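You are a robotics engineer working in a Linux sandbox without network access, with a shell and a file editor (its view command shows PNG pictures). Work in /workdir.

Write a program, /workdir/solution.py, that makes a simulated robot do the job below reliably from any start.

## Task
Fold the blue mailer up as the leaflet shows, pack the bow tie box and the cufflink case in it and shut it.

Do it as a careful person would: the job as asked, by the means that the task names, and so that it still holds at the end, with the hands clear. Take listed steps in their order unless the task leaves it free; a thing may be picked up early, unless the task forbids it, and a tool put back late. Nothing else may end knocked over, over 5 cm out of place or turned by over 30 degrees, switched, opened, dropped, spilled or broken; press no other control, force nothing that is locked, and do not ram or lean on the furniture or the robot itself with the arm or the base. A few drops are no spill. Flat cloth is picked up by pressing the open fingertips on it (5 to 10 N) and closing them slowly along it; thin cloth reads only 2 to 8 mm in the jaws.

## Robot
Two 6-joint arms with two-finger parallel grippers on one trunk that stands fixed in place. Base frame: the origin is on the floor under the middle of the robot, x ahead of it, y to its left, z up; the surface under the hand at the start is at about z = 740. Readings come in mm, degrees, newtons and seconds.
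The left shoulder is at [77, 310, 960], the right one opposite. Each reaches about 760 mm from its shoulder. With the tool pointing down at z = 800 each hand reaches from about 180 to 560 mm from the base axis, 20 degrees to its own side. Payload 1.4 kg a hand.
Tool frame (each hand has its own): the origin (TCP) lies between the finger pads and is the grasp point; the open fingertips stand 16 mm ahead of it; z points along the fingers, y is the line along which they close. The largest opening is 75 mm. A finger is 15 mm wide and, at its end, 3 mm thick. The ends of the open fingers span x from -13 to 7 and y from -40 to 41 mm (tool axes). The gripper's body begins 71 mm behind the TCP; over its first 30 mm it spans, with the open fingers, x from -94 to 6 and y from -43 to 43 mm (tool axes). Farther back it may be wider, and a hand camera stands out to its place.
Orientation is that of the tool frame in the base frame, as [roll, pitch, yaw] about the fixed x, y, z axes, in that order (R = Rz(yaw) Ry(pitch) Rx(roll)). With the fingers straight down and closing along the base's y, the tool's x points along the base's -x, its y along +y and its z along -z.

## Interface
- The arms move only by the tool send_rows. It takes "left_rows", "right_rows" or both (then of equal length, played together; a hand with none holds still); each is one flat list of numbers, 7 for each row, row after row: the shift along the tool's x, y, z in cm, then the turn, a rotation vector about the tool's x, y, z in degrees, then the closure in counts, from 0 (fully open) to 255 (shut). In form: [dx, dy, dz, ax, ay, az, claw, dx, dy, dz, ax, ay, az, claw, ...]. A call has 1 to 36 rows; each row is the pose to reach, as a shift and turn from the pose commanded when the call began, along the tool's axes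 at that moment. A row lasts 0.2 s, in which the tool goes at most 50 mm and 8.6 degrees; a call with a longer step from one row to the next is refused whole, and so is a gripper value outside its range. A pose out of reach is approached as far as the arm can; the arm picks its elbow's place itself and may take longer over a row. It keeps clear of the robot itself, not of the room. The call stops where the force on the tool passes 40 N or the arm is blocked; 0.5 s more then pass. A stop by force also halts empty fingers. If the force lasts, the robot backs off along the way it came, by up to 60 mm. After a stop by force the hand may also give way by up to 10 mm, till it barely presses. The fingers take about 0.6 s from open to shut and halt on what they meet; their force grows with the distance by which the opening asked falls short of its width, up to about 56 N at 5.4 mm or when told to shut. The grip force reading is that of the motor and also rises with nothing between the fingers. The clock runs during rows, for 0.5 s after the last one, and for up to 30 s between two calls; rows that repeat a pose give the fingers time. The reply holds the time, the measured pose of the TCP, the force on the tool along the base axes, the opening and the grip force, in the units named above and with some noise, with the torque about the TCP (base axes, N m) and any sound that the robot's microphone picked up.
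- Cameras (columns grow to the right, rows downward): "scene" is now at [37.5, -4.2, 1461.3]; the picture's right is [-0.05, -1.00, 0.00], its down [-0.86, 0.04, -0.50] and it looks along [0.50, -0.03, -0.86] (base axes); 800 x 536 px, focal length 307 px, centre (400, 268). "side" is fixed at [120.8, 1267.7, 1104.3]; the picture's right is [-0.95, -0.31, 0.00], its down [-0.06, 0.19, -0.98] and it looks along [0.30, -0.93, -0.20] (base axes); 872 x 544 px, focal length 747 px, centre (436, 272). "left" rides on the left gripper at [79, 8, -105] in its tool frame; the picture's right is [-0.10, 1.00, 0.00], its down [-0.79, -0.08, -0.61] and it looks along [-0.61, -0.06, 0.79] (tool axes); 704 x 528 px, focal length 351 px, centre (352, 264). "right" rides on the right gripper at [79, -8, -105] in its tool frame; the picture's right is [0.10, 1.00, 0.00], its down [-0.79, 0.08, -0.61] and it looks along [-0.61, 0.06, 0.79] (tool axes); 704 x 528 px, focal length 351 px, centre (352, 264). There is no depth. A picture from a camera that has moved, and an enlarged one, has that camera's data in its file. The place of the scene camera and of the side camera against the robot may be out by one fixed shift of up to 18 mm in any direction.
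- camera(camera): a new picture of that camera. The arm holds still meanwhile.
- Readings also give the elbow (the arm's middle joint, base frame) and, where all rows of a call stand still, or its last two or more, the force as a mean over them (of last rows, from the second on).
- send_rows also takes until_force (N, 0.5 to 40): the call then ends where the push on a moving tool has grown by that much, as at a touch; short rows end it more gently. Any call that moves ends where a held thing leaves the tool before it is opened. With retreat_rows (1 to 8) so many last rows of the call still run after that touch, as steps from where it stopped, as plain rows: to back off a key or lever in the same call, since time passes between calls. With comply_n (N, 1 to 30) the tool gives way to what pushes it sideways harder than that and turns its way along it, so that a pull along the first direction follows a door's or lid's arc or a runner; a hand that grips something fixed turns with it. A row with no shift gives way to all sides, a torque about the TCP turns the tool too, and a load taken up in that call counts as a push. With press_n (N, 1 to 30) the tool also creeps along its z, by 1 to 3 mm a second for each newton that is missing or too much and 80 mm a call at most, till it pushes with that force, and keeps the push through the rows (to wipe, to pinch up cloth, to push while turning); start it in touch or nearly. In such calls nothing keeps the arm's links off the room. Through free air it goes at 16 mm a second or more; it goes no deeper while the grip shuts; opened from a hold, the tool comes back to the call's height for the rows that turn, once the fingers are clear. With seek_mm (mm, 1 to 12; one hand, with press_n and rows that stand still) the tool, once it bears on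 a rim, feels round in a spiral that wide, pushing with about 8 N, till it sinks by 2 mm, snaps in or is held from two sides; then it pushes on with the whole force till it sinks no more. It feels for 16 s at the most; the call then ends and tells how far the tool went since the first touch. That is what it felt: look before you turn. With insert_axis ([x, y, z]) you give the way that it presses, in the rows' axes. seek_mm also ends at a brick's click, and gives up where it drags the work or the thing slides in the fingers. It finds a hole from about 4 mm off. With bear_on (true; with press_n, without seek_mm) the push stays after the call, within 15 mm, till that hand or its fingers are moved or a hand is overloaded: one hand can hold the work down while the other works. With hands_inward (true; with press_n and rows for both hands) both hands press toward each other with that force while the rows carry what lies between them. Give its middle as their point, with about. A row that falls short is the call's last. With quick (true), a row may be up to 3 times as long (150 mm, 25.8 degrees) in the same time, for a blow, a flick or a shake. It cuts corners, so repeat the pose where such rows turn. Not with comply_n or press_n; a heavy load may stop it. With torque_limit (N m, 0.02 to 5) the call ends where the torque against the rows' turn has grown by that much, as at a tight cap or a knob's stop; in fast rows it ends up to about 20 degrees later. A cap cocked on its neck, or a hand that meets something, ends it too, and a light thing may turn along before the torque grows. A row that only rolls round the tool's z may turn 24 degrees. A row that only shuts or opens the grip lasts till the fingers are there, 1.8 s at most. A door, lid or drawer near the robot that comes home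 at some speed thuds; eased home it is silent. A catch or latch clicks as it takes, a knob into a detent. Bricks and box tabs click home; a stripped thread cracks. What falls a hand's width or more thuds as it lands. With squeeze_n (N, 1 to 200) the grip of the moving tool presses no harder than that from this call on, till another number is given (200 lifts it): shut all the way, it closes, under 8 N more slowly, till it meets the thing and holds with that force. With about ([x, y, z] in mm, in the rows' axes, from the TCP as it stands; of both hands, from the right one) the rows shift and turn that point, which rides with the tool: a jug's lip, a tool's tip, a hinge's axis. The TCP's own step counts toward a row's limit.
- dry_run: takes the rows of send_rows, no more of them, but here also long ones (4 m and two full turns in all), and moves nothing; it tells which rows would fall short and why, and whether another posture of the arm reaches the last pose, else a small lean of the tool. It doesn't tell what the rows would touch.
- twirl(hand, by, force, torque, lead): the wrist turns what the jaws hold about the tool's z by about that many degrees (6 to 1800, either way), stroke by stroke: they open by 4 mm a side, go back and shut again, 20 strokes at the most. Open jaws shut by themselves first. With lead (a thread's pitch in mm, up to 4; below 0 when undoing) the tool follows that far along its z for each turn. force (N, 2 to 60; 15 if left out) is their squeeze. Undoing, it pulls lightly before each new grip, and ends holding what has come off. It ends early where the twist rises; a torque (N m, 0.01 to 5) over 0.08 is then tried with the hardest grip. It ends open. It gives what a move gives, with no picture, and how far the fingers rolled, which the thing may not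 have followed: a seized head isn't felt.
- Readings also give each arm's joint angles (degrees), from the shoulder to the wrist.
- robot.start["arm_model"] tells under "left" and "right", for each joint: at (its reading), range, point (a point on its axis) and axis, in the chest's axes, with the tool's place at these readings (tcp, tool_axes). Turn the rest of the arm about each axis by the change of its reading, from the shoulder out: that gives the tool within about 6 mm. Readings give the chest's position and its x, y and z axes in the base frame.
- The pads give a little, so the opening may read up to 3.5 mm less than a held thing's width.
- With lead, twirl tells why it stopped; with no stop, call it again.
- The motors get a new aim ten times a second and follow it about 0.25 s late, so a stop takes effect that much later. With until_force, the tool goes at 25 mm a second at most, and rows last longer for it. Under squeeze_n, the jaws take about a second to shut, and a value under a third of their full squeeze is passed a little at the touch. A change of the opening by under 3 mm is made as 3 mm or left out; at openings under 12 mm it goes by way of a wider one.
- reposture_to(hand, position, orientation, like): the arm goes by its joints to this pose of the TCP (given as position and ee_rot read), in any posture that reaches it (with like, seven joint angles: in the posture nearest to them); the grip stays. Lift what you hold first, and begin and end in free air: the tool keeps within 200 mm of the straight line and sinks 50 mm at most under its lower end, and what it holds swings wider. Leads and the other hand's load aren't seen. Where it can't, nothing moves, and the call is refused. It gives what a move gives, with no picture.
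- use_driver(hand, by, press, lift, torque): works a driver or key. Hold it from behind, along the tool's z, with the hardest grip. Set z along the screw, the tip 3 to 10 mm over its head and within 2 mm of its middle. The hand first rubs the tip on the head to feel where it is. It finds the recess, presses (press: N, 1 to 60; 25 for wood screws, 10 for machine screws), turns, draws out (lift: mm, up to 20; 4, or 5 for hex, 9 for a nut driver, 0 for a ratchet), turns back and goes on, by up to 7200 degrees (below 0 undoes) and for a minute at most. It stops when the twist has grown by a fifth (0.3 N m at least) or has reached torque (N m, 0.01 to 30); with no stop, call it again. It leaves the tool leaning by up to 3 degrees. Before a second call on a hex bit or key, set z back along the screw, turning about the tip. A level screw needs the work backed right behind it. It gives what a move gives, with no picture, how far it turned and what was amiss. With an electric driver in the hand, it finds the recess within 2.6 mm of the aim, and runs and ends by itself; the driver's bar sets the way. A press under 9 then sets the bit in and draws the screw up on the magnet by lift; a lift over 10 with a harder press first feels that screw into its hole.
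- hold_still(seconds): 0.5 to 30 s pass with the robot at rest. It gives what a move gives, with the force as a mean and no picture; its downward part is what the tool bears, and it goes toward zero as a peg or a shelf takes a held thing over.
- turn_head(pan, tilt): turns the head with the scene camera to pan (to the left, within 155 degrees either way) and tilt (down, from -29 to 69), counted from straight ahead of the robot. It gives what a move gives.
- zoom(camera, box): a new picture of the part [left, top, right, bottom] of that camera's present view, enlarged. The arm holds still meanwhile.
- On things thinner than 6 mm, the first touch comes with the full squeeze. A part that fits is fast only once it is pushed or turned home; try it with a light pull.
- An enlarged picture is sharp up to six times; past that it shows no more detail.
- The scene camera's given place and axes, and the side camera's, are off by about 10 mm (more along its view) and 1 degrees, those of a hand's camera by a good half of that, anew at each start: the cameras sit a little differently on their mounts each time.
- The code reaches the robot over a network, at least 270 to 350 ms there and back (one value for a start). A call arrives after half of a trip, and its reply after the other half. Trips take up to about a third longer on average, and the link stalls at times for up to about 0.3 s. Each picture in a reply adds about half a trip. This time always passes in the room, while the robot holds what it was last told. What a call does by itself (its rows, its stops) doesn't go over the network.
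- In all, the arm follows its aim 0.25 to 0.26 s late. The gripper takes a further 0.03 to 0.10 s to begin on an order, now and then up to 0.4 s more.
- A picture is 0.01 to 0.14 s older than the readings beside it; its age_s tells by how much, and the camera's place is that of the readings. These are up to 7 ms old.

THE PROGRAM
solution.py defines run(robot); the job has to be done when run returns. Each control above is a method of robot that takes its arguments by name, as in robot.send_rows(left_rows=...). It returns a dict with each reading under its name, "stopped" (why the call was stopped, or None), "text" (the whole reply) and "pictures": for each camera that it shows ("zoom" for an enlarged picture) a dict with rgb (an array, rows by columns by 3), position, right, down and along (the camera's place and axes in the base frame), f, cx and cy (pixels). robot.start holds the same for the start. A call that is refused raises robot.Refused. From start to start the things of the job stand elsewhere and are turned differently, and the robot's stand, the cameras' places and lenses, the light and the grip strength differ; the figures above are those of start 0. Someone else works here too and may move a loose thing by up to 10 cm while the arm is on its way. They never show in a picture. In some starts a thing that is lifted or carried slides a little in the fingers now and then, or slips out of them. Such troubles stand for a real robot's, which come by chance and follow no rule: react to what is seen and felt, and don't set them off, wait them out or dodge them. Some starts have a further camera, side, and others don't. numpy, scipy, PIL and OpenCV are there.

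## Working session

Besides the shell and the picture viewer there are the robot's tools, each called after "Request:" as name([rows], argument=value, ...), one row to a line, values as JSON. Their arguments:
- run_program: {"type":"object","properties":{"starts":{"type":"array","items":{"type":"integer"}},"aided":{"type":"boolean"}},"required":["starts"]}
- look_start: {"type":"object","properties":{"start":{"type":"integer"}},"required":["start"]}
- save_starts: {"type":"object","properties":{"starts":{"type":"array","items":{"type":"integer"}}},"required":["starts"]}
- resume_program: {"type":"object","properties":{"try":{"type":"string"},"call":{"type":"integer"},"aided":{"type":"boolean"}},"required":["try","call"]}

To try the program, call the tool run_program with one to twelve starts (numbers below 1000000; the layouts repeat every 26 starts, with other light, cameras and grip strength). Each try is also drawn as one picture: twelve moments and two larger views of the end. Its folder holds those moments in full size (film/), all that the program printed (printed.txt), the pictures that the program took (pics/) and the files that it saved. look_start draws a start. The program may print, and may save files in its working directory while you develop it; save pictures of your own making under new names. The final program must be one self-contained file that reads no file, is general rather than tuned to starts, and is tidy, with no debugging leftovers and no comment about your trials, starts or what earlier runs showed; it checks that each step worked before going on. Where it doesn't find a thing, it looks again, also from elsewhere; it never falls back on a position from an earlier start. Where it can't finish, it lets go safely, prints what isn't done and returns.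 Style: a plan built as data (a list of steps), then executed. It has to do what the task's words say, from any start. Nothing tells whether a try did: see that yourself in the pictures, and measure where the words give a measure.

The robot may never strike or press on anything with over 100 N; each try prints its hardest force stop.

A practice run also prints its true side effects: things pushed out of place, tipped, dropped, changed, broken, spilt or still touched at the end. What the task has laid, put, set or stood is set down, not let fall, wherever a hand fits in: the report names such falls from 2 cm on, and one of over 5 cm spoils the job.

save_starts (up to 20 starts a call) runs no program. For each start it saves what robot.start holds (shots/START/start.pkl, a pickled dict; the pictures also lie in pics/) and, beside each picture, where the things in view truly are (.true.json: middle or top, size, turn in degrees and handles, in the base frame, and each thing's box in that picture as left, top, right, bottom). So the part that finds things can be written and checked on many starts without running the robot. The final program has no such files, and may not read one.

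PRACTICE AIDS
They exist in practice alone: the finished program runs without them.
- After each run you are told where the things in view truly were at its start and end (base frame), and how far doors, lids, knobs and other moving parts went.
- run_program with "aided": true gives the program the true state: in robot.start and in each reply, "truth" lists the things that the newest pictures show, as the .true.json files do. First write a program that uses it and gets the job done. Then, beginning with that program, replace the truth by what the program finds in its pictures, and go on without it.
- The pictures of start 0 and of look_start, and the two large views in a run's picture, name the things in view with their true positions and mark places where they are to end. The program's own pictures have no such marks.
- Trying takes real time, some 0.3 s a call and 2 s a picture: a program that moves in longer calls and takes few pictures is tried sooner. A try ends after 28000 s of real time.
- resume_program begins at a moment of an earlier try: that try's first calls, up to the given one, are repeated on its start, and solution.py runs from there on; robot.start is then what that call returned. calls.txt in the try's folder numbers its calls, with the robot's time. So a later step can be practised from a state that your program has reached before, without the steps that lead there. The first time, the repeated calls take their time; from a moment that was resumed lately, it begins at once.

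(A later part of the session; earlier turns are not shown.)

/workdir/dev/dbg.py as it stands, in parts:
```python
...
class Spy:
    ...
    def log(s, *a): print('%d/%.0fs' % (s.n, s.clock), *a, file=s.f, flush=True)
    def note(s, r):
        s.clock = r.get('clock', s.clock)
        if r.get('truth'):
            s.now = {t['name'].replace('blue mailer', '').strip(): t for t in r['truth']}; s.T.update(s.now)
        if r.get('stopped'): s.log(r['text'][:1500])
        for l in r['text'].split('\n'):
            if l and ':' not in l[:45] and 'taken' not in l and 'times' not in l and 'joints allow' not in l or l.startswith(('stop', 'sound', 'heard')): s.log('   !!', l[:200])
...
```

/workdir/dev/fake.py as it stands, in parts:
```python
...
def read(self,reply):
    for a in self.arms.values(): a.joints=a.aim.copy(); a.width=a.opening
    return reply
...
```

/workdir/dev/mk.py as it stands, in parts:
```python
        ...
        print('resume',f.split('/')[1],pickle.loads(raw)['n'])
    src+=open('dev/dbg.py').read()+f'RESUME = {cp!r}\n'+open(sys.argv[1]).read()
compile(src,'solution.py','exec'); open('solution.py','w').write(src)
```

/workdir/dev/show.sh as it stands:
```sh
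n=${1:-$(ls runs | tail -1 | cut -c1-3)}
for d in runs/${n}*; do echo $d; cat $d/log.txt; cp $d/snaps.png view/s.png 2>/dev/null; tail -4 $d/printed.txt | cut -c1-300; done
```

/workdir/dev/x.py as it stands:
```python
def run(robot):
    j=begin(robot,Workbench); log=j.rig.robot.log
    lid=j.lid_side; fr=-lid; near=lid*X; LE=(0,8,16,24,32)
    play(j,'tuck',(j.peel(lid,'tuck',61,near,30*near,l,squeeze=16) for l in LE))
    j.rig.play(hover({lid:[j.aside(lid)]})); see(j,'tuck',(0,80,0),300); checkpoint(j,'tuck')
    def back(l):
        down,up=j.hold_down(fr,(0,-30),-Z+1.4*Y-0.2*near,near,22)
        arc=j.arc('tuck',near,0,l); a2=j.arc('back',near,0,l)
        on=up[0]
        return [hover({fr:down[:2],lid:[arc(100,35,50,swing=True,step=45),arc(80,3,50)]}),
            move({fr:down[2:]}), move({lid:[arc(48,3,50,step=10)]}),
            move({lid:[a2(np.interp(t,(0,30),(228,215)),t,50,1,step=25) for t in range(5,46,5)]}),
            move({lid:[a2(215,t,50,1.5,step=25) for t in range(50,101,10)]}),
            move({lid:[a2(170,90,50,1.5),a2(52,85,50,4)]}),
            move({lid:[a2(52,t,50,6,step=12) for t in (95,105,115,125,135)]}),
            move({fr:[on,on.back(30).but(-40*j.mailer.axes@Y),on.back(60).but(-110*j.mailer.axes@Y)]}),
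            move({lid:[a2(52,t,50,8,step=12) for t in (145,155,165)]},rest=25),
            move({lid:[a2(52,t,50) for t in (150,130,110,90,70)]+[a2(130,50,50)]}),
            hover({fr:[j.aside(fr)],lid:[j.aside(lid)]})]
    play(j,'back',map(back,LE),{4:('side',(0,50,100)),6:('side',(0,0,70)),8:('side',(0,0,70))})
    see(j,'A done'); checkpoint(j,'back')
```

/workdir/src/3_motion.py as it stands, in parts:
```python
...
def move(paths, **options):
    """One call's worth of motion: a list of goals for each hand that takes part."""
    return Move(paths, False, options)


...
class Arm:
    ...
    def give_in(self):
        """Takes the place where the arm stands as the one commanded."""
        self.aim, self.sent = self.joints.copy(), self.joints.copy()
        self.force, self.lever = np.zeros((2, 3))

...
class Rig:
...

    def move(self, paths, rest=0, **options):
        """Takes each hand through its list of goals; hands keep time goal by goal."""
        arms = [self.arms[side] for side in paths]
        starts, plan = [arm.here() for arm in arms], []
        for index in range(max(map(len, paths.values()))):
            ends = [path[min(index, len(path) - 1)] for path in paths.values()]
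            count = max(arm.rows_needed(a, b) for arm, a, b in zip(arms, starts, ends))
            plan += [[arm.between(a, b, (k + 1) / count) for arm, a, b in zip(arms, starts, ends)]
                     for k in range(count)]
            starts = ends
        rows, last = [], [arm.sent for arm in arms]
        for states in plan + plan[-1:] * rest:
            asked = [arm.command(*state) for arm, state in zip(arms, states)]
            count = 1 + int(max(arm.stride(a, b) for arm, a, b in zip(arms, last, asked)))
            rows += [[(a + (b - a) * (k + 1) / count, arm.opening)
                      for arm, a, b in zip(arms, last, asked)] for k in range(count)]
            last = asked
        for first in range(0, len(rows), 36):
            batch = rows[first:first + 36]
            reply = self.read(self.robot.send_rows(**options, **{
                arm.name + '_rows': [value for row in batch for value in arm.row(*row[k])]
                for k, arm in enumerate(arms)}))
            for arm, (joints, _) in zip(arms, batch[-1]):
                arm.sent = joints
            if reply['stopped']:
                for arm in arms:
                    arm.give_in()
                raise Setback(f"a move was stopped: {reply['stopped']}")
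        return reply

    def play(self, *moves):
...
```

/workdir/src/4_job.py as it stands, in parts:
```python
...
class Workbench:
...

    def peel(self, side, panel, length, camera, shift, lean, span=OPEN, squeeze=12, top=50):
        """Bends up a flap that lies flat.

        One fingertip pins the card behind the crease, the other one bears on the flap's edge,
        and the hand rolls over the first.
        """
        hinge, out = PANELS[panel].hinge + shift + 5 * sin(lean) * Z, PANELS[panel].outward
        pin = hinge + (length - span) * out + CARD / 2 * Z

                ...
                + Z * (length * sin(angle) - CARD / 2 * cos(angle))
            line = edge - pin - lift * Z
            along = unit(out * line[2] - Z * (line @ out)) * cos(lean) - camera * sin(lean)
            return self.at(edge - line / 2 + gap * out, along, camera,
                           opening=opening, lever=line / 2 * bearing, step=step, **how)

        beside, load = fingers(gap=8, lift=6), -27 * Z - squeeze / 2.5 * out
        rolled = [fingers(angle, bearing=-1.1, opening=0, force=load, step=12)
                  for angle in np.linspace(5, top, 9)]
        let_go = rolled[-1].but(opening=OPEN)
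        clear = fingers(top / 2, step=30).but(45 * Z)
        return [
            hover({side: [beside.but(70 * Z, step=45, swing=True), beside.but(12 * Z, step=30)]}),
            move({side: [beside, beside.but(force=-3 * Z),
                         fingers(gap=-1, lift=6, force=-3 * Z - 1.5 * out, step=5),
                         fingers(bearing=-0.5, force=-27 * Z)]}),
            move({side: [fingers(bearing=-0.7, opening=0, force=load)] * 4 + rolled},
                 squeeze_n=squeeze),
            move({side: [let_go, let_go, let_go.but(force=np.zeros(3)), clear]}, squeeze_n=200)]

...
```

View /workdir/view/s.png

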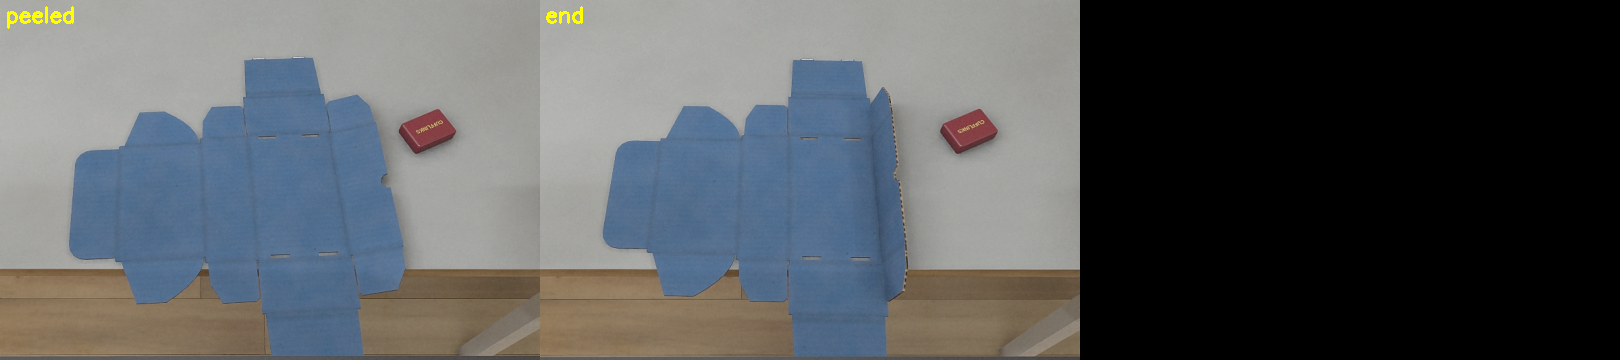

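```bash
cd /workdir && python3 - <<'E'
p='src/3_motion.py'; s=open(p).read()
s=s.replace("def move(self, paths, rest=0, **options):","def move(self, paths, rest=0, may_slip=False, **options):")
s=s.replace('''                    arm.give_in()
                raise''','''                    arm.give_in()
                if may_slip and 'left the tool' in reply['stopped']:
                    break
                raise''')
open(p,'w').write(s)
p='src/4_job.py'; s=open(p).read()
s=s.replace("                 squeeze_n=squeeze),","                 squeeze_n=squeeze, may_slip=True),").replace("squeeze=12, top=50","squeeze=14, top=44").replace("np.linspace(5, top, 9)","np.linspace(5, top, 8)")
open(p,'w').write(s)
p='dev/dbg.py'; s=open(p).read()
s=s.replace("        if r.get('stopped'): s.log(r['text'][:1500])\n","")
open(p,'w').write(s)
E
sed -i 's/,squeeze=16//' dev/x.py; sed -i 's/^for d/rm -f view\/s.png; for d/' dev/show.sh; python3 dev/mk.py dev/x.py 026:peeled; python3 dev/fake.py
```

```text
resume 026_start4 48
 ok, sim time 48
```

Request:
resume_program(try="026_start4", call=48, aided=true)

```text
start 4: the program ran to its end; ended at 142 s after 22 calls; force stops 0; side effects: none; picture: runs/028_start4/film.png
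truly, at the start (base frame, mm): blue mailer middle [447.0, 2.0, 741.0], turned 38.0 degrees; bow tie box middle [533.0, 450.0, 749.0], turned 56.0 degrees; blue mailer inside top [444.0, 5.0, 743.0], turned 38.0 degrees; cufflink case middle [506.0, -296.0, 751.0], turned 116.0 degrees; blue mailer tuck flap middle [282.0, 217.0, 741.0], turned to -0.0 degrees (shut 90.0, open 0.0); blue mailer right lid wing middle [423.0, 216.0, 741.0], turned to 0.0 degrees (shut 90.0, open 0.0); blue mailer left front ear middle [406.0, -144.0, 741.0], turned to -0.0 degrees (shut 90.0, open 0.0); blue mailer left inner wall middle [284.0, -123.0, 741.0], turned to -0.0 degrees (shut 90.0, open 0.0); blue mailer lid middle [335.0, 148.0, 741.0], turned to -0.0 degrees (shut 90.0, open 0.0)
truly, at the end (base frame, mm): blue mailer middle [414.0, -125.0, 741.0], turned 4.0 degrees; bow tie box middle [533.0, 450.0, 749.0], turned 56.0 degrees; blue mailer inside top [414.0, -121.0, 743.0], turned 4.0 degrees; cufflink case middle [506.0, -296.0, 751.0], turned 116.0 degrees; blue mailer left front ear middle [299.0, -223.0, 750.0], turned to 0.0 degrees (shut 90.0, open 0.0); blue mailer front wall middle [420.0, -216.0, 750.0], turned to 14.9 degrees (shut 90.0, open 0.0); blue mailer left outer wall middle [283.0, -134.0, 742.0], turned to 0.0 degrees (shut 90.0, open 0.0); blue mailer left wall top middle [246.0, -136.0, 742.0], turned to 0.0 degrees (shut 90.0, open 0.0); blue mailer left inner wall middle [210.0, -139.0, 742.0], turned to -0.0 degrees (shut 90.0, open 0.0); blue mailer left lid wing middle [298.0, -60.0, 866.0], turned to 0.3 degrees (shut 90.0, open 0.0); blue mailer right front ear middle [541.0, -207.0, 750.0], turned to 0.0 degrees (shut 90.0, open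 0.0); blue mailer left back ear middle [289.0, -70.0, 773.0], turned to -1.8 degrees (shut 90.0, open 0.0); blue mailer tuck flap middle [410.0, -53.0, 951.0], turned to 17.6 degrees (shut 90.0, open 0.0); blue mailer lid middle [410.0, -53.0, 865.0], turned to 0.6 degrees (shut 90.0, open 0.0); blue mailer back wall middle [410.0, -63.0, 775.0], turned to 83.3 degrees (shut 90.0, open 0.0); blue mailer right outer wall middle [546.0, -117.0, 742.0], turned to 0.0 degrees (shut 90.0, open 0.0)
truly, parts that move: blue mailer tuck flap turns from 90 (shut) to 0 (open) degrees: -0 at the start, -0 to 39.3 on the way, 17.6 at the end; blue mailer right lid wing turns from 90 (shut) to 0 (open) degrees: 0 at the start, 0 to 0.1 on the way, 0.1 at the end; blue mailer left front ear turns from 90 (shut) to 0 (open) degrees: -0 at the start, -0 to -0 on the way, 0 at the end; blue mailer left inner wall turns from 90 (shut) to 0 (open) degrees: -0 at the start, -0 to -0 on the way, -0 at the end; blue mailer lid turns from 90 (shut) to 0 (open) degrees: -0 at the start, -0.1 to 13.6 on the way, 0.6 at the end; blue mailer front wall turns from 90 (shut) to 0 (open) degrees: 19.3 at the start, 13.2 to 19.3 on the way, 14.9 at the end; blue mailer left outer wall turns from 90 (shut) to 0 (open) degrees: 0 at the start, 0 to 0 on the way, 0 at the end; blue mailer left wall top turns from 90 (shut) to 0 (open) degrees: 0 at the start, 0 to 0 on the way, 0 at the end
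```

```bash
cd /workdir && sh dev/show.sh
```

```text
runs/028_start4
50/95s tuck(0).1 l tip[-34.1 272.    0.3] F[-1.2  4.7 26.2] w74.4 fw=19 M[410.0, -104.0, 742.0] y3 t0
51/99s tuck(0).2 l tip[-34.3 262.6  20.2] F[-1.4  6.6 21.5] w56.7 fw=19 tf=39 M[410.0, -105.0, 742.0] y3 t0
52/102s tuck(0).3 l tip[-28.1 263.2  56.5] F[ 4.9 -2.7  0.1] w74.7 fw=19 tf=16 M[410.0, -107.0, 742.0] y3 t0
54/104s tuck: seen [410.5 -95.9   3.4] 0.88 fw=19 tf=16 M[410.0, -107.0, 742.0] y3 t0
54/104s == checkpoint tuck
56/110s back(0).1 r tip[  1.  -31.    3.2] F[-1.9 -3.  19. ] w0.0 fw=14 tf=16 M[410.0, -107.0, 741.0] y3 t0
57/111s back(0).2 l tip[  3.1 291.2   3.9] F[ 4.5  3.5 -2.5] w0.0 fw=14 tf=16 M[410.0, -107.0, 741.0] y3 t0
58/114s back(0).3 l tip[  4.4 213.3 151.7] F[-1.6  2.3 -3. ] w0.0 bw=31 fw=14 L=14 tf=25 M[410.0, -107.0, 741.0] y3 t0
59/117s back(0).4 l tip[  1.1  18.8 215.7] F[-4.1  4.   0.2] w0.0 bw=90 fw=14 L=11 tf=23 M[410.0, -107.0, 741.0] y3 t0
62/121s back(0).5 l tip[-0.3 55.4 68.7] F[-4.9  5.3  6. ] w0.0 bw=96 fw=13 L=1 tf=18 M[410.0, -107.0, 741.0] y3 t0
63/123s back(0).6 l tip[-0.9 14.1 47.5] F[-5.3  7.1  6.3] w0.0 bw=137 fw=13 lbe=-4 L=1 rbe=-4 tf=18 M[410.0, -107.0, 741.0] y3 t0
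65/129s back(0).7 r tip[  -4.8 -189.6   39.1] F[-2.6  2.7  0.6] w0.0 bw=137 fw=15 lbe=-4 L=1 rbe=-4 tf=18 M[410.0, -108.0, 741.0] y3 t0
66/136s back(0).8 l tip[ 2.4 -4.4 38. ] F[-2.7  4.2 11.3] w0.0 bw=143 fw=15 lbe=-15 L=1 rbe=-15 tf=18 M[415.0, -125.0, 741.0] y4 t0
68/139s back(0).9 l tip[  2.4 141.8  99.5] F[ 4.7 -1.6 -1.9] w0.0 bw=83 fw=15 lbe=-2 L=1 rbe=-2 tf=18 M[414.0, -125.0, 741.0] y4 t0
70/142s A done: seen [ 416.3 -114.     3.9] 0.63 bw=83 fw=15 lbe=-2 L=1 tf=18 M[414.0, -125.0, 741.0] y4 t0
70/142s == checkpoint back
```

View /workdir/view/s.png

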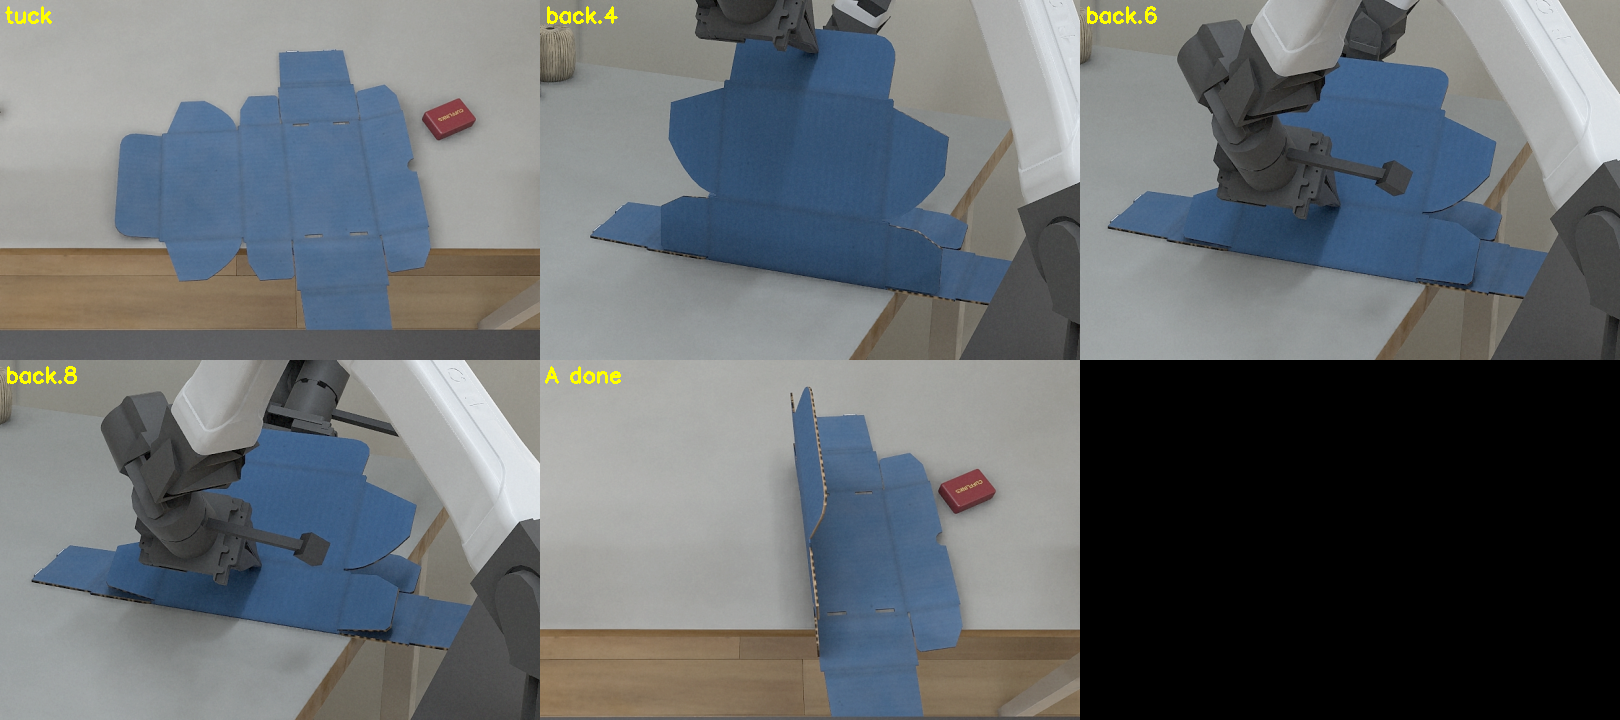

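```bash
cd /workdir; ls; ls dev src; wc -l src/* dev/*.py
```

```text
dev
pics
runs
shots
solution.py
src
start0
view
dev:
dbg.py
e1.py
e2.py
fake.py
hid.py
hid2.py
lib0.py
mk.py
mk.sh
montage.py
rect.py
show.sh
x.py

src:
1_geom.py
2_vision.py
3_motion.py
4_job.py
  202 src/1_geom.py
  370 src/2_vision.py
  213 src/3_motion.py
  205 src/4_job.py
   87 dev/dbg.py
   22 dev/e1.py
   29 dev/e2.py
   39 dev/fake.py
   16 dev/hid.py
   20 dev/hid2.py
  131 dev/lib0.py
    9 dev/mk.py
   17 dev/montage.py
   56 dev/rect.py
   21 dev/x.py
 1437 total
```

```bash
cd /workdir; cat src/1_geom.py src/3_motion.py
```

```text
"""Fold the blue mailer, pack the bow tie box and the cufflink case in it and shut it.

Lengths are in mm, angles in degrees, forces in newtons. The mailer's own frame has its origin
on the table under the middle of the floor panel, u along the floor and v toward the lid.
"""
from collections import namedtuple

import cv2
import numpy as np
from scipy.ndimage import map_coordinates
from scipy.spatial.transform import Rotation

TABLE = 740.0
CARD = 3.0
LEFT, RIGHT = -1, 1
SIDES = (LEFT, RIGHT)


class Setback(Exception):
    """A step did not have its effect."""


# ---------------------------------------------------------------- geometry

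def vec(*values):
    return np.array(values, float)


X, Y, Z = np.eye(3)


def sin(angle):
    return np.sin(np.radians(angle))


def cos(angle):
    return np.cos(np.radians(angle))


def wrap(angle, period=360):
    return (angle + period / 2) % period - period / 2


def unit(v):
    return v / (np.linalg.norm(v, axis=-1, keepdims=True) + 1e-12)


def turn(rotvec):
    """The matrix of a rotation vector."""
    return cv2.Rodrigues(np.radians(rotvec))[0]


def rotvec(matrix):
    return Rotation.from_matrix(matrix).as_rotvec(degrees=True)


def tool_axes(along, camera_side):
    """Tool axes with the fingers along one direction and the hand camera toward another."""
    z = unit(vec(*along))
    x = unit(vec(*camera_side) - z * np.dot(camera_side, z))
    return np.column_stack([x, np.cross(z, x), z])


def solve(residuals, x, mean, sigma, scale, rounds=3):
    """Gauss-Newton with a Cauchy loss on the residuals and a normal prior on x."""
    x = np.array(x, float)
    for _ in range(rounds):
        r = residuals(x)
        slopes = np.column_stack([(residuals(x + d) - r) / 0.02 for d in 0.02 * np.eye(len(x))])
        weighted = slopes.T / (scale ** 2 + r ** 2)
        prior = 1 / np.square(sigma)
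        x -= np.linalg.solve(weighted @ slopes + np.diag(prior), weighted @ r + prior * (x - mean))
    return x


# ---------------------------------------------------------------- the arm's kinematics

JOINT_MIN = vec(-148, -88, 2, -88, 2, -118)
JOINT_MAX = vec(173, 118, 175, 88, 178, 118)
LINKS = [vec(20, 0, 0), vec(0, 0, 264), vec(-60, 0, 245), vec(0, 0, 74), vec(0, 0, 0),
         vec(44, 0, 182.3)]
TCP_TO_TIP = vec(0, 0, 16)


def shoulder(side):
    return vec(60, -300 * side, 960)


def forward(side, joints):
    """The fingertip's place, the tool's axes, and each joint's place and axis."""
    place, axes, hinges = shoulder(side), np.eye(3), []
    for axis, angle, link in zip((side * Z, Y, Y, Y, side * X, side * Z),
                                 joints - vec(0, 0, 0, 0, 90, 0), LINKS):
        hinges.append((place, axes @ axis))
        axes = axes @ turn(axis * angle)
        place = place + axes @ link
    return place, axes, hinges


def inverse(side, tip, axes):
    """The joint angles for a fingertip pose, or None if the arm cannot take it."""
    wrist = tip - axes @ LINKS[5] - shoulder(side)
    swing = np.degrees(np.arctan2(wrist[1], wrist[0]))
    local = turn(-swing * Z) @ axes
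    lean = -np.degrees(np.arcsin(local[1, 2]))
    pitch = np.degrees(np.arctan2(local[0, 2], local[2, 2])) % 360
    rest = turn(-lean * X) @ turn(-pitch * Y) @ local
    roll = np.degrees(np.arctan2(rest[1, 0], rest[0, 0]))
    out = np.hypot(*wrist[:2]) - LINKS[0][0] - LINKS[3][2] * sin(pitch)
    up = wrist[2] - LINKS[3][2] * cos(pitch)
    upper, fore = LINKS[1][2], np.linalg.norm(LINKS[2])
    bend = (out ** 2 + up ** 2 - upper ** 2 - fore ** 2) / (2 * upper * fore)
    if abs(bend) > 0.985:
        return None
    lift = np.degrees(np.arctan2(out, up)
                      - np.arctan2(fore * np.sqrt(1 - bend ** 2), upper + fore * bend))
    elbow = np.degrees(np.arccos(bend) + np.arctan2(-LINKS[2][0], LINKS[2][2]))
    joints = vec(side * swing, lift, elbow, pitch - lift - elbow, 90 + side * lean, side * roll)
    return joints if np.all((joints > JOINT_MIN) & (joints < JOINT_MAX)) else None


# ---------------------------------------------------------------- the mailer

Panel = namedtuple('Panel', 'parent hinge outward outline')


def blank_panels():
    """The panels of the flat blank, parents first. Paired ones are named (name, side)."""
    def across(*half):
        return list(half) + [(-u, v) for u, v in reversed(half)]

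    def along(*half):
        return list(half) + [(u, -v) for u, v in reversed(half)]

    def panel(parent, hinge, outward, outline):
        outline = np.array(outline, float)
        if cv2.contourArea(outline.astype(np.float32), oriented=True) < 0:
            outline = outline[::-1]
        return Panel(parent, hinge * outward + CARD / 2 * Z, outward, outline)

    panels = {
        'floor': panel(None, 0, Y, across((98.2, -59), (98.2, 59))),
        'front': panel('floor', 59, -Y, across((95, -126), (95, -59))),
        'back': panel('floor', 59, Y, across((95, 59), (95, 126))),
        'lid': panel('back', 126, Y, across((87, 126), (87, 240.6))),
        'tuck': panel('lid', 240.6, Y, across((82, 240.6), (82, 281), (76, 296), (62, 301.5))),
    }
    ear = [(95, 61.5), (144, 61.5), (149, 67), (149, 108), (124.5, 122), (95, 124)]
    wing = [(87, 129), (104, 133.5), (117, 142), (127, 153), (144, 178), (144, 213.5), (87, 234)]
    for s in SIDES:
        for name, parent, hinge, outline in (
                ('front ear', 'front', 95, [(u, -v) for u, v in ear]),
                ('back ear', 'back', 95, ear),
                ('wing', 'lid', 87, wing),
                ('outer', 'floor', 98.2, along((98.2, 60.5), (165.3, 60.5))),
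                ('top', ('outer', s), 165.3, along((165.3, 56), (172, 56))),
                ('inner', ('top', s), 172, along((172, 56), (236, 53)))):
            panels[name, s] = panel(parent, hinge, s * X, [(s * u, v) for u, v in outline])
    return panels


PANELS = blank_panels()
PLACE = ('x', 'y', 'yaw')


class Body:
    """Something that stands on the table; its state holds x, y, yaw and any crease angles."""

    def __init__(self, state):
        self.state = dict(state)

    def __getitem__(self, key):
        return self.state.get(key, 0.0)

    def but(self, changes):
        return type(self)({**self.state, **dict(changes)})

    @property
    def origin(self):
        return vec(self['x'], self['y'], TABLE)

    @property
    def axes(self):
        return turn(self['yaw'] * Z)

    def world(self, point):
        return self.origin + np.asarray(point, float) @ self.axes.T

    def local(self, point):
        return (point - self.origin) @ self.axes


class Mailer(Body):
    def frames(self):
        """For each panel, the turn and shift that take the flat blank to its place."""
        frames = {'floor': (self.axes, self.origin)}
        for name, panel in PANELS.items():
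            if panel.parent:
                axes, origin = frames[panel.parent]
                fold = turn(self[name] * vec(panel.outward[1], -panel.outward[0], 0))
                frames[name] = axes @ fold, origin + axes @ (panel.hinge - fold @ panel.hinge)
        return frames


# ---------------------------------------------------------------- motion

OPEN = 75.0
JOINT_STIFFNESS = np.radians(vec(80, 80, 80, 20, 20, 20)) * 1000  # N mm for each degree
JOINT_FRICTION = vec(0.3, 0.7, 0.55, 0.3, 0.42, 0.48)  # degrees by which a joint trails


class Goal(namedtuple('Goal', 'tip axes opening force lever step swing')):
    """A fingertip pose in the base frame, and the force to exert at `lever` from the tip.

    It is reached at `step` mm a row, in a straight line or, with `swing`, joint by joint.
    """

    def but(self, shift=0, **changes):
        return self._replace(tip=self.tip + shift, **changes)

    def back(self, distance, **changes):
        return self.but(-distance * self.axes[:, 2], **changes)


def goal(tip, axes, opening=0.0, force=(0, 0, 0), lever=(0, 0, 0), step=30, swing=False):
    return Goal(vec(*tip), axes, opening, vec(*force), vec(*lever), step, swing)


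Move = namedtuple('Move', 'paths free options')


def move(paths, **options):
    """One call's worth of motion: a list of goals for each hand that takes part."""
    return Move(paths, False, options)


def hover(paths, **options):
    """A move that ends in free air, where the arms' sag can be learnt."""
    return Move(paths, True, options)


class Arm:
    """Turns goals into rows, making up for the soft joints and their friction."""

    def __init__(self, side, reply):
        self.side, self.name = side, 'left' if side == LEFT else 'right'
        self.model = Kinematics(side)
        self.sag, self.slack = np.zeros(6), np.zeros(6)
        self.read(reply)
        self.opening = OPEN
        self.give_in()

    def read(self, reply):
        self.joints = np.delete(reply[self.name + '_joint angles'], 2).astype(float)
        self.width = reply[self.name + '_grip_width']
        self.push = vec(*reply.get(self.name + '_mean force', reply[self.name + '_force']))

    def give_in(self):
        """Takes the place where the arm stands as the one commanded."""
        self.aim, self.sent = self.joints.copy(), self.joints.copy()
        self.force, self.lever = np.zeros((2, 3))

    @property
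    def tip(self):
        return self.model.pose(self.joints)[0]

    def here(self, **changes):
        """The goal that was last aimed at."""
        return goal(*self.model.pose(self.aim), self.opening, self.force, self.lever).but(**changes)

    def reaches(self, *goals):
        return all(self.model.joints(g.tip, g.axes) is not None for g in goals)

    def solve(self, tip, axes):
        joints = self.model.joints(tip, axes)
        if joints is None:
            raise Setback(f'the {self.name} arm cannot reach {np.round(tip)}')
        return joints

    def rows_needed(self, start, end):
        a, b = self.solve(start.tip, start.axes), self.solve(end.tip, end.axes)
        poses = [self.model.pose(a + (b - a) * k / 6) for k in range(7)] if end.swing \
            else [start[:2], end[:2]]
        way = sum(np.linalg.norm(q[0] - p[0]) for p, q in zip(poses, poses[1:]))
        angle = sum(np.linalg.norm(rotvec(p[1].T @ q[1])) for p, q in zip(poses, poses[1:]))
        return int(np.ceil(max(way / end.step, angle / min(7, end.step / 2), 0.1,
                               np.linalg.norm(end.force - start.force) / 9)))

    def between(self, start, end, share):
        if end.swing:
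            a, b = self.solve(start.tip, start.axes), self.solve(end.tip, end.axes)
            joints = a + (b - a) * share
        else:
            joints = self.solve(start.tip + (end.tip - start.tip) * share,
                                start.axes @ turn(share * rotvec(start.axes.T @ end.axes)))
        return (joints, start.force + (end.force - start.force) * share,
                start.lever + (end.lever - start.lever) * share, end.opening)

    def command(self, joints, force, lever, opening):
        """The joint angles to ask for so that the arm gets to these and exerts the force."""
        tip, _, hinges = forward(self.side, joints)
        torque = vec(*(np.cross(axis, tip + lever - place) @ force for place, axis in hinges))
        self.slack = np.clip(self.slack + (joints - self.aim) / 0.2, -1, 1)
        self.aim, self.force, self.lever, self.opening = joints, force, lever, opening
        return joints + self.sag + self.slack * JOINT_FRICTION + torque / JOINT_STIFFNESS

    def tcp(self, joints):
        tip, axes, _ = forward(self.side, joints)
        return tip - axes @ TCP_TO_TIP, axes

    def stride(self, a, b):
        """The step between two commands, as a share of the longest that a row may take."""
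        (p, turned), (q, axes) = self.tcp(a), self.tcp(b)
        return max(np.linalg.norm(q - p) / 48, np.linalg.norm(rotvec(turned.T @ axes)) / 8.2)

    def row(self, joints, opening):
        (origin, frame), (place, axes) = self.tcp(self.sent), self.tcp(joints)
        return [float(value) for value in (*((place - origin) @ frame / 10),
                                           *rotvec(frame.T @ axes),
                                           round(255 * (1 - opening / OPEN)))]


class Rig:
    """The two arms and the cameras."""

    def __init__(self, robot):
        self.robot = robot
        self.arms = {side: Arm(side, robot.start) for side in SIDES}
        self.overview = None

    def read(self, reply):
        for arm in self.arms.values():
            arm.read(reply)
        return reply

    def move(self, paths, rest=0, may_slip=False, **options):
        """Takes each hand through its list of goals; hands keep time goal by goal."""
        arms = [self.arms[side] for side in paths]
        starts, plan = [arm.here() for arm in arms], []
        for index in range(max(map(len, paths.values()))):
            ends = [path[min(index, len(path) - 1)] for path in paths.values()]
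            count = max(arm.rows_needed(a, b) for arm, a, b in zip(arms, starts, ends))
            plan += [[arm.between(a, b, (k + 1) / count) for arm, a, b in zip(arms, starts, ends)]
                     for k in range(count)]
            starts = ends
        rows, last = [], [arm.sent for arm in arms]
        for states in plan + plan[-1:] * rest:
            asked = [arm.command(*state) for arm, state in zip(arms, states)]
            count = 1 + int(max(arm.stride(a, b) for arm, a, b in zip(arms, last, asked)))
            rows += [[(a + (b - a) * (k + 1) / count, arm.opening)
                      for arm, a, b in zip(arms, last, asked)] for k in range(count)]
            last = asked
        for first in range(0, len(rows), 36):
            batch = rows[first:first + 36]
            reply = self.read(self.robot.send_rows(**options, **{
                arm.name + '_rows': [value for row in batch for value in arm.row(*row[k])]
                for k, arm in enumerate(arms)}))
            for arm, (joints, _) in zip(arms, batch[-1]):
                arm.sent = joints
            if reply['stopped']:
                for arm in arms:
                    arm.give_in()
                if may_slip and 'left the tool' in reply['stopped']:
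                    break
                raise Setback(f"a move was stopped: {reply['stopped']}")
        return reply

    def play(self, *moves):
        for paths, free, options in moves:
            self.move(paths, **options)
            for side in paths if free else ():
                arm = self.arms[side]
                arm.sag += np.clip(0.6 * (arm.aim - arm.joints), -0.3, 0.3)

    def can_play(self, moves):
        return all(self.arms[side].reaches(*path) for m in moves for side, path in m.paths.items())

    def play_first(self, candidates):
        """Plays the first list of moves that the arms can follow."""
        for moves in candidates:
            if self.can_play(moves):
                return self.play(*moves)
        raise Setback('the work is out of reach')

    def pin_down(self, side, target):
        """Goes to a goal by an absolute order, which makes the commanded pose known exactly."""
        arm = self.arms[side]
        joints = arm.solve(target.tip, target.axes)
        place, axes = arm.tcp(joints)
        angles = Rotation.from_matrix(axes).as_euler('xyz', degrees=True)
        self.read(self.robot.reposture_to(hand=arm.name, position=place.tolist(),
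                                          orientation=angles.tolist()))
        arm.aim, arm.sent, arm.force = joints, joints, np.zeros(3)

    def scene(self):
        """The scene camera's whole view."""
        picture = self.robot.camera(camera='scene')['pictures']['scene']
        self.overview = View(picture, self.overview and self.overview.camera)
        return self.overview

    def closeup(self, point, radius):
        """The scene camera's enlarged view round a point."""
        view = self.overview
        half = vec(1.3, 0.87) * radius * view.focal / np.linalg.norm(point - view.camera.place)
        middle = np.clip(view.project(point), half, view.size - half)
        box = [int(round(value)) for value in (*(middle - half), *(middle + half))]
        return View(self.robot.zoom(camera='scene', box=box)['pictures']['zoom'], view.camera)

    def snapshot(self, side):
        """A hand camera's picture, with the joint readings and the camera's nominal mount."""
        arm = self.arms[side]
        view = View(self.robot.camera(camera=arm.name)['pictures'][arm.name])
        tip, axes, _ = forward(side, arm.joints)
        mount = Camera((view.camera.place - tip) @ axes, axes.T @ view.camera.axes)
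        return Snapshot(view, arm.joints, mount)
```

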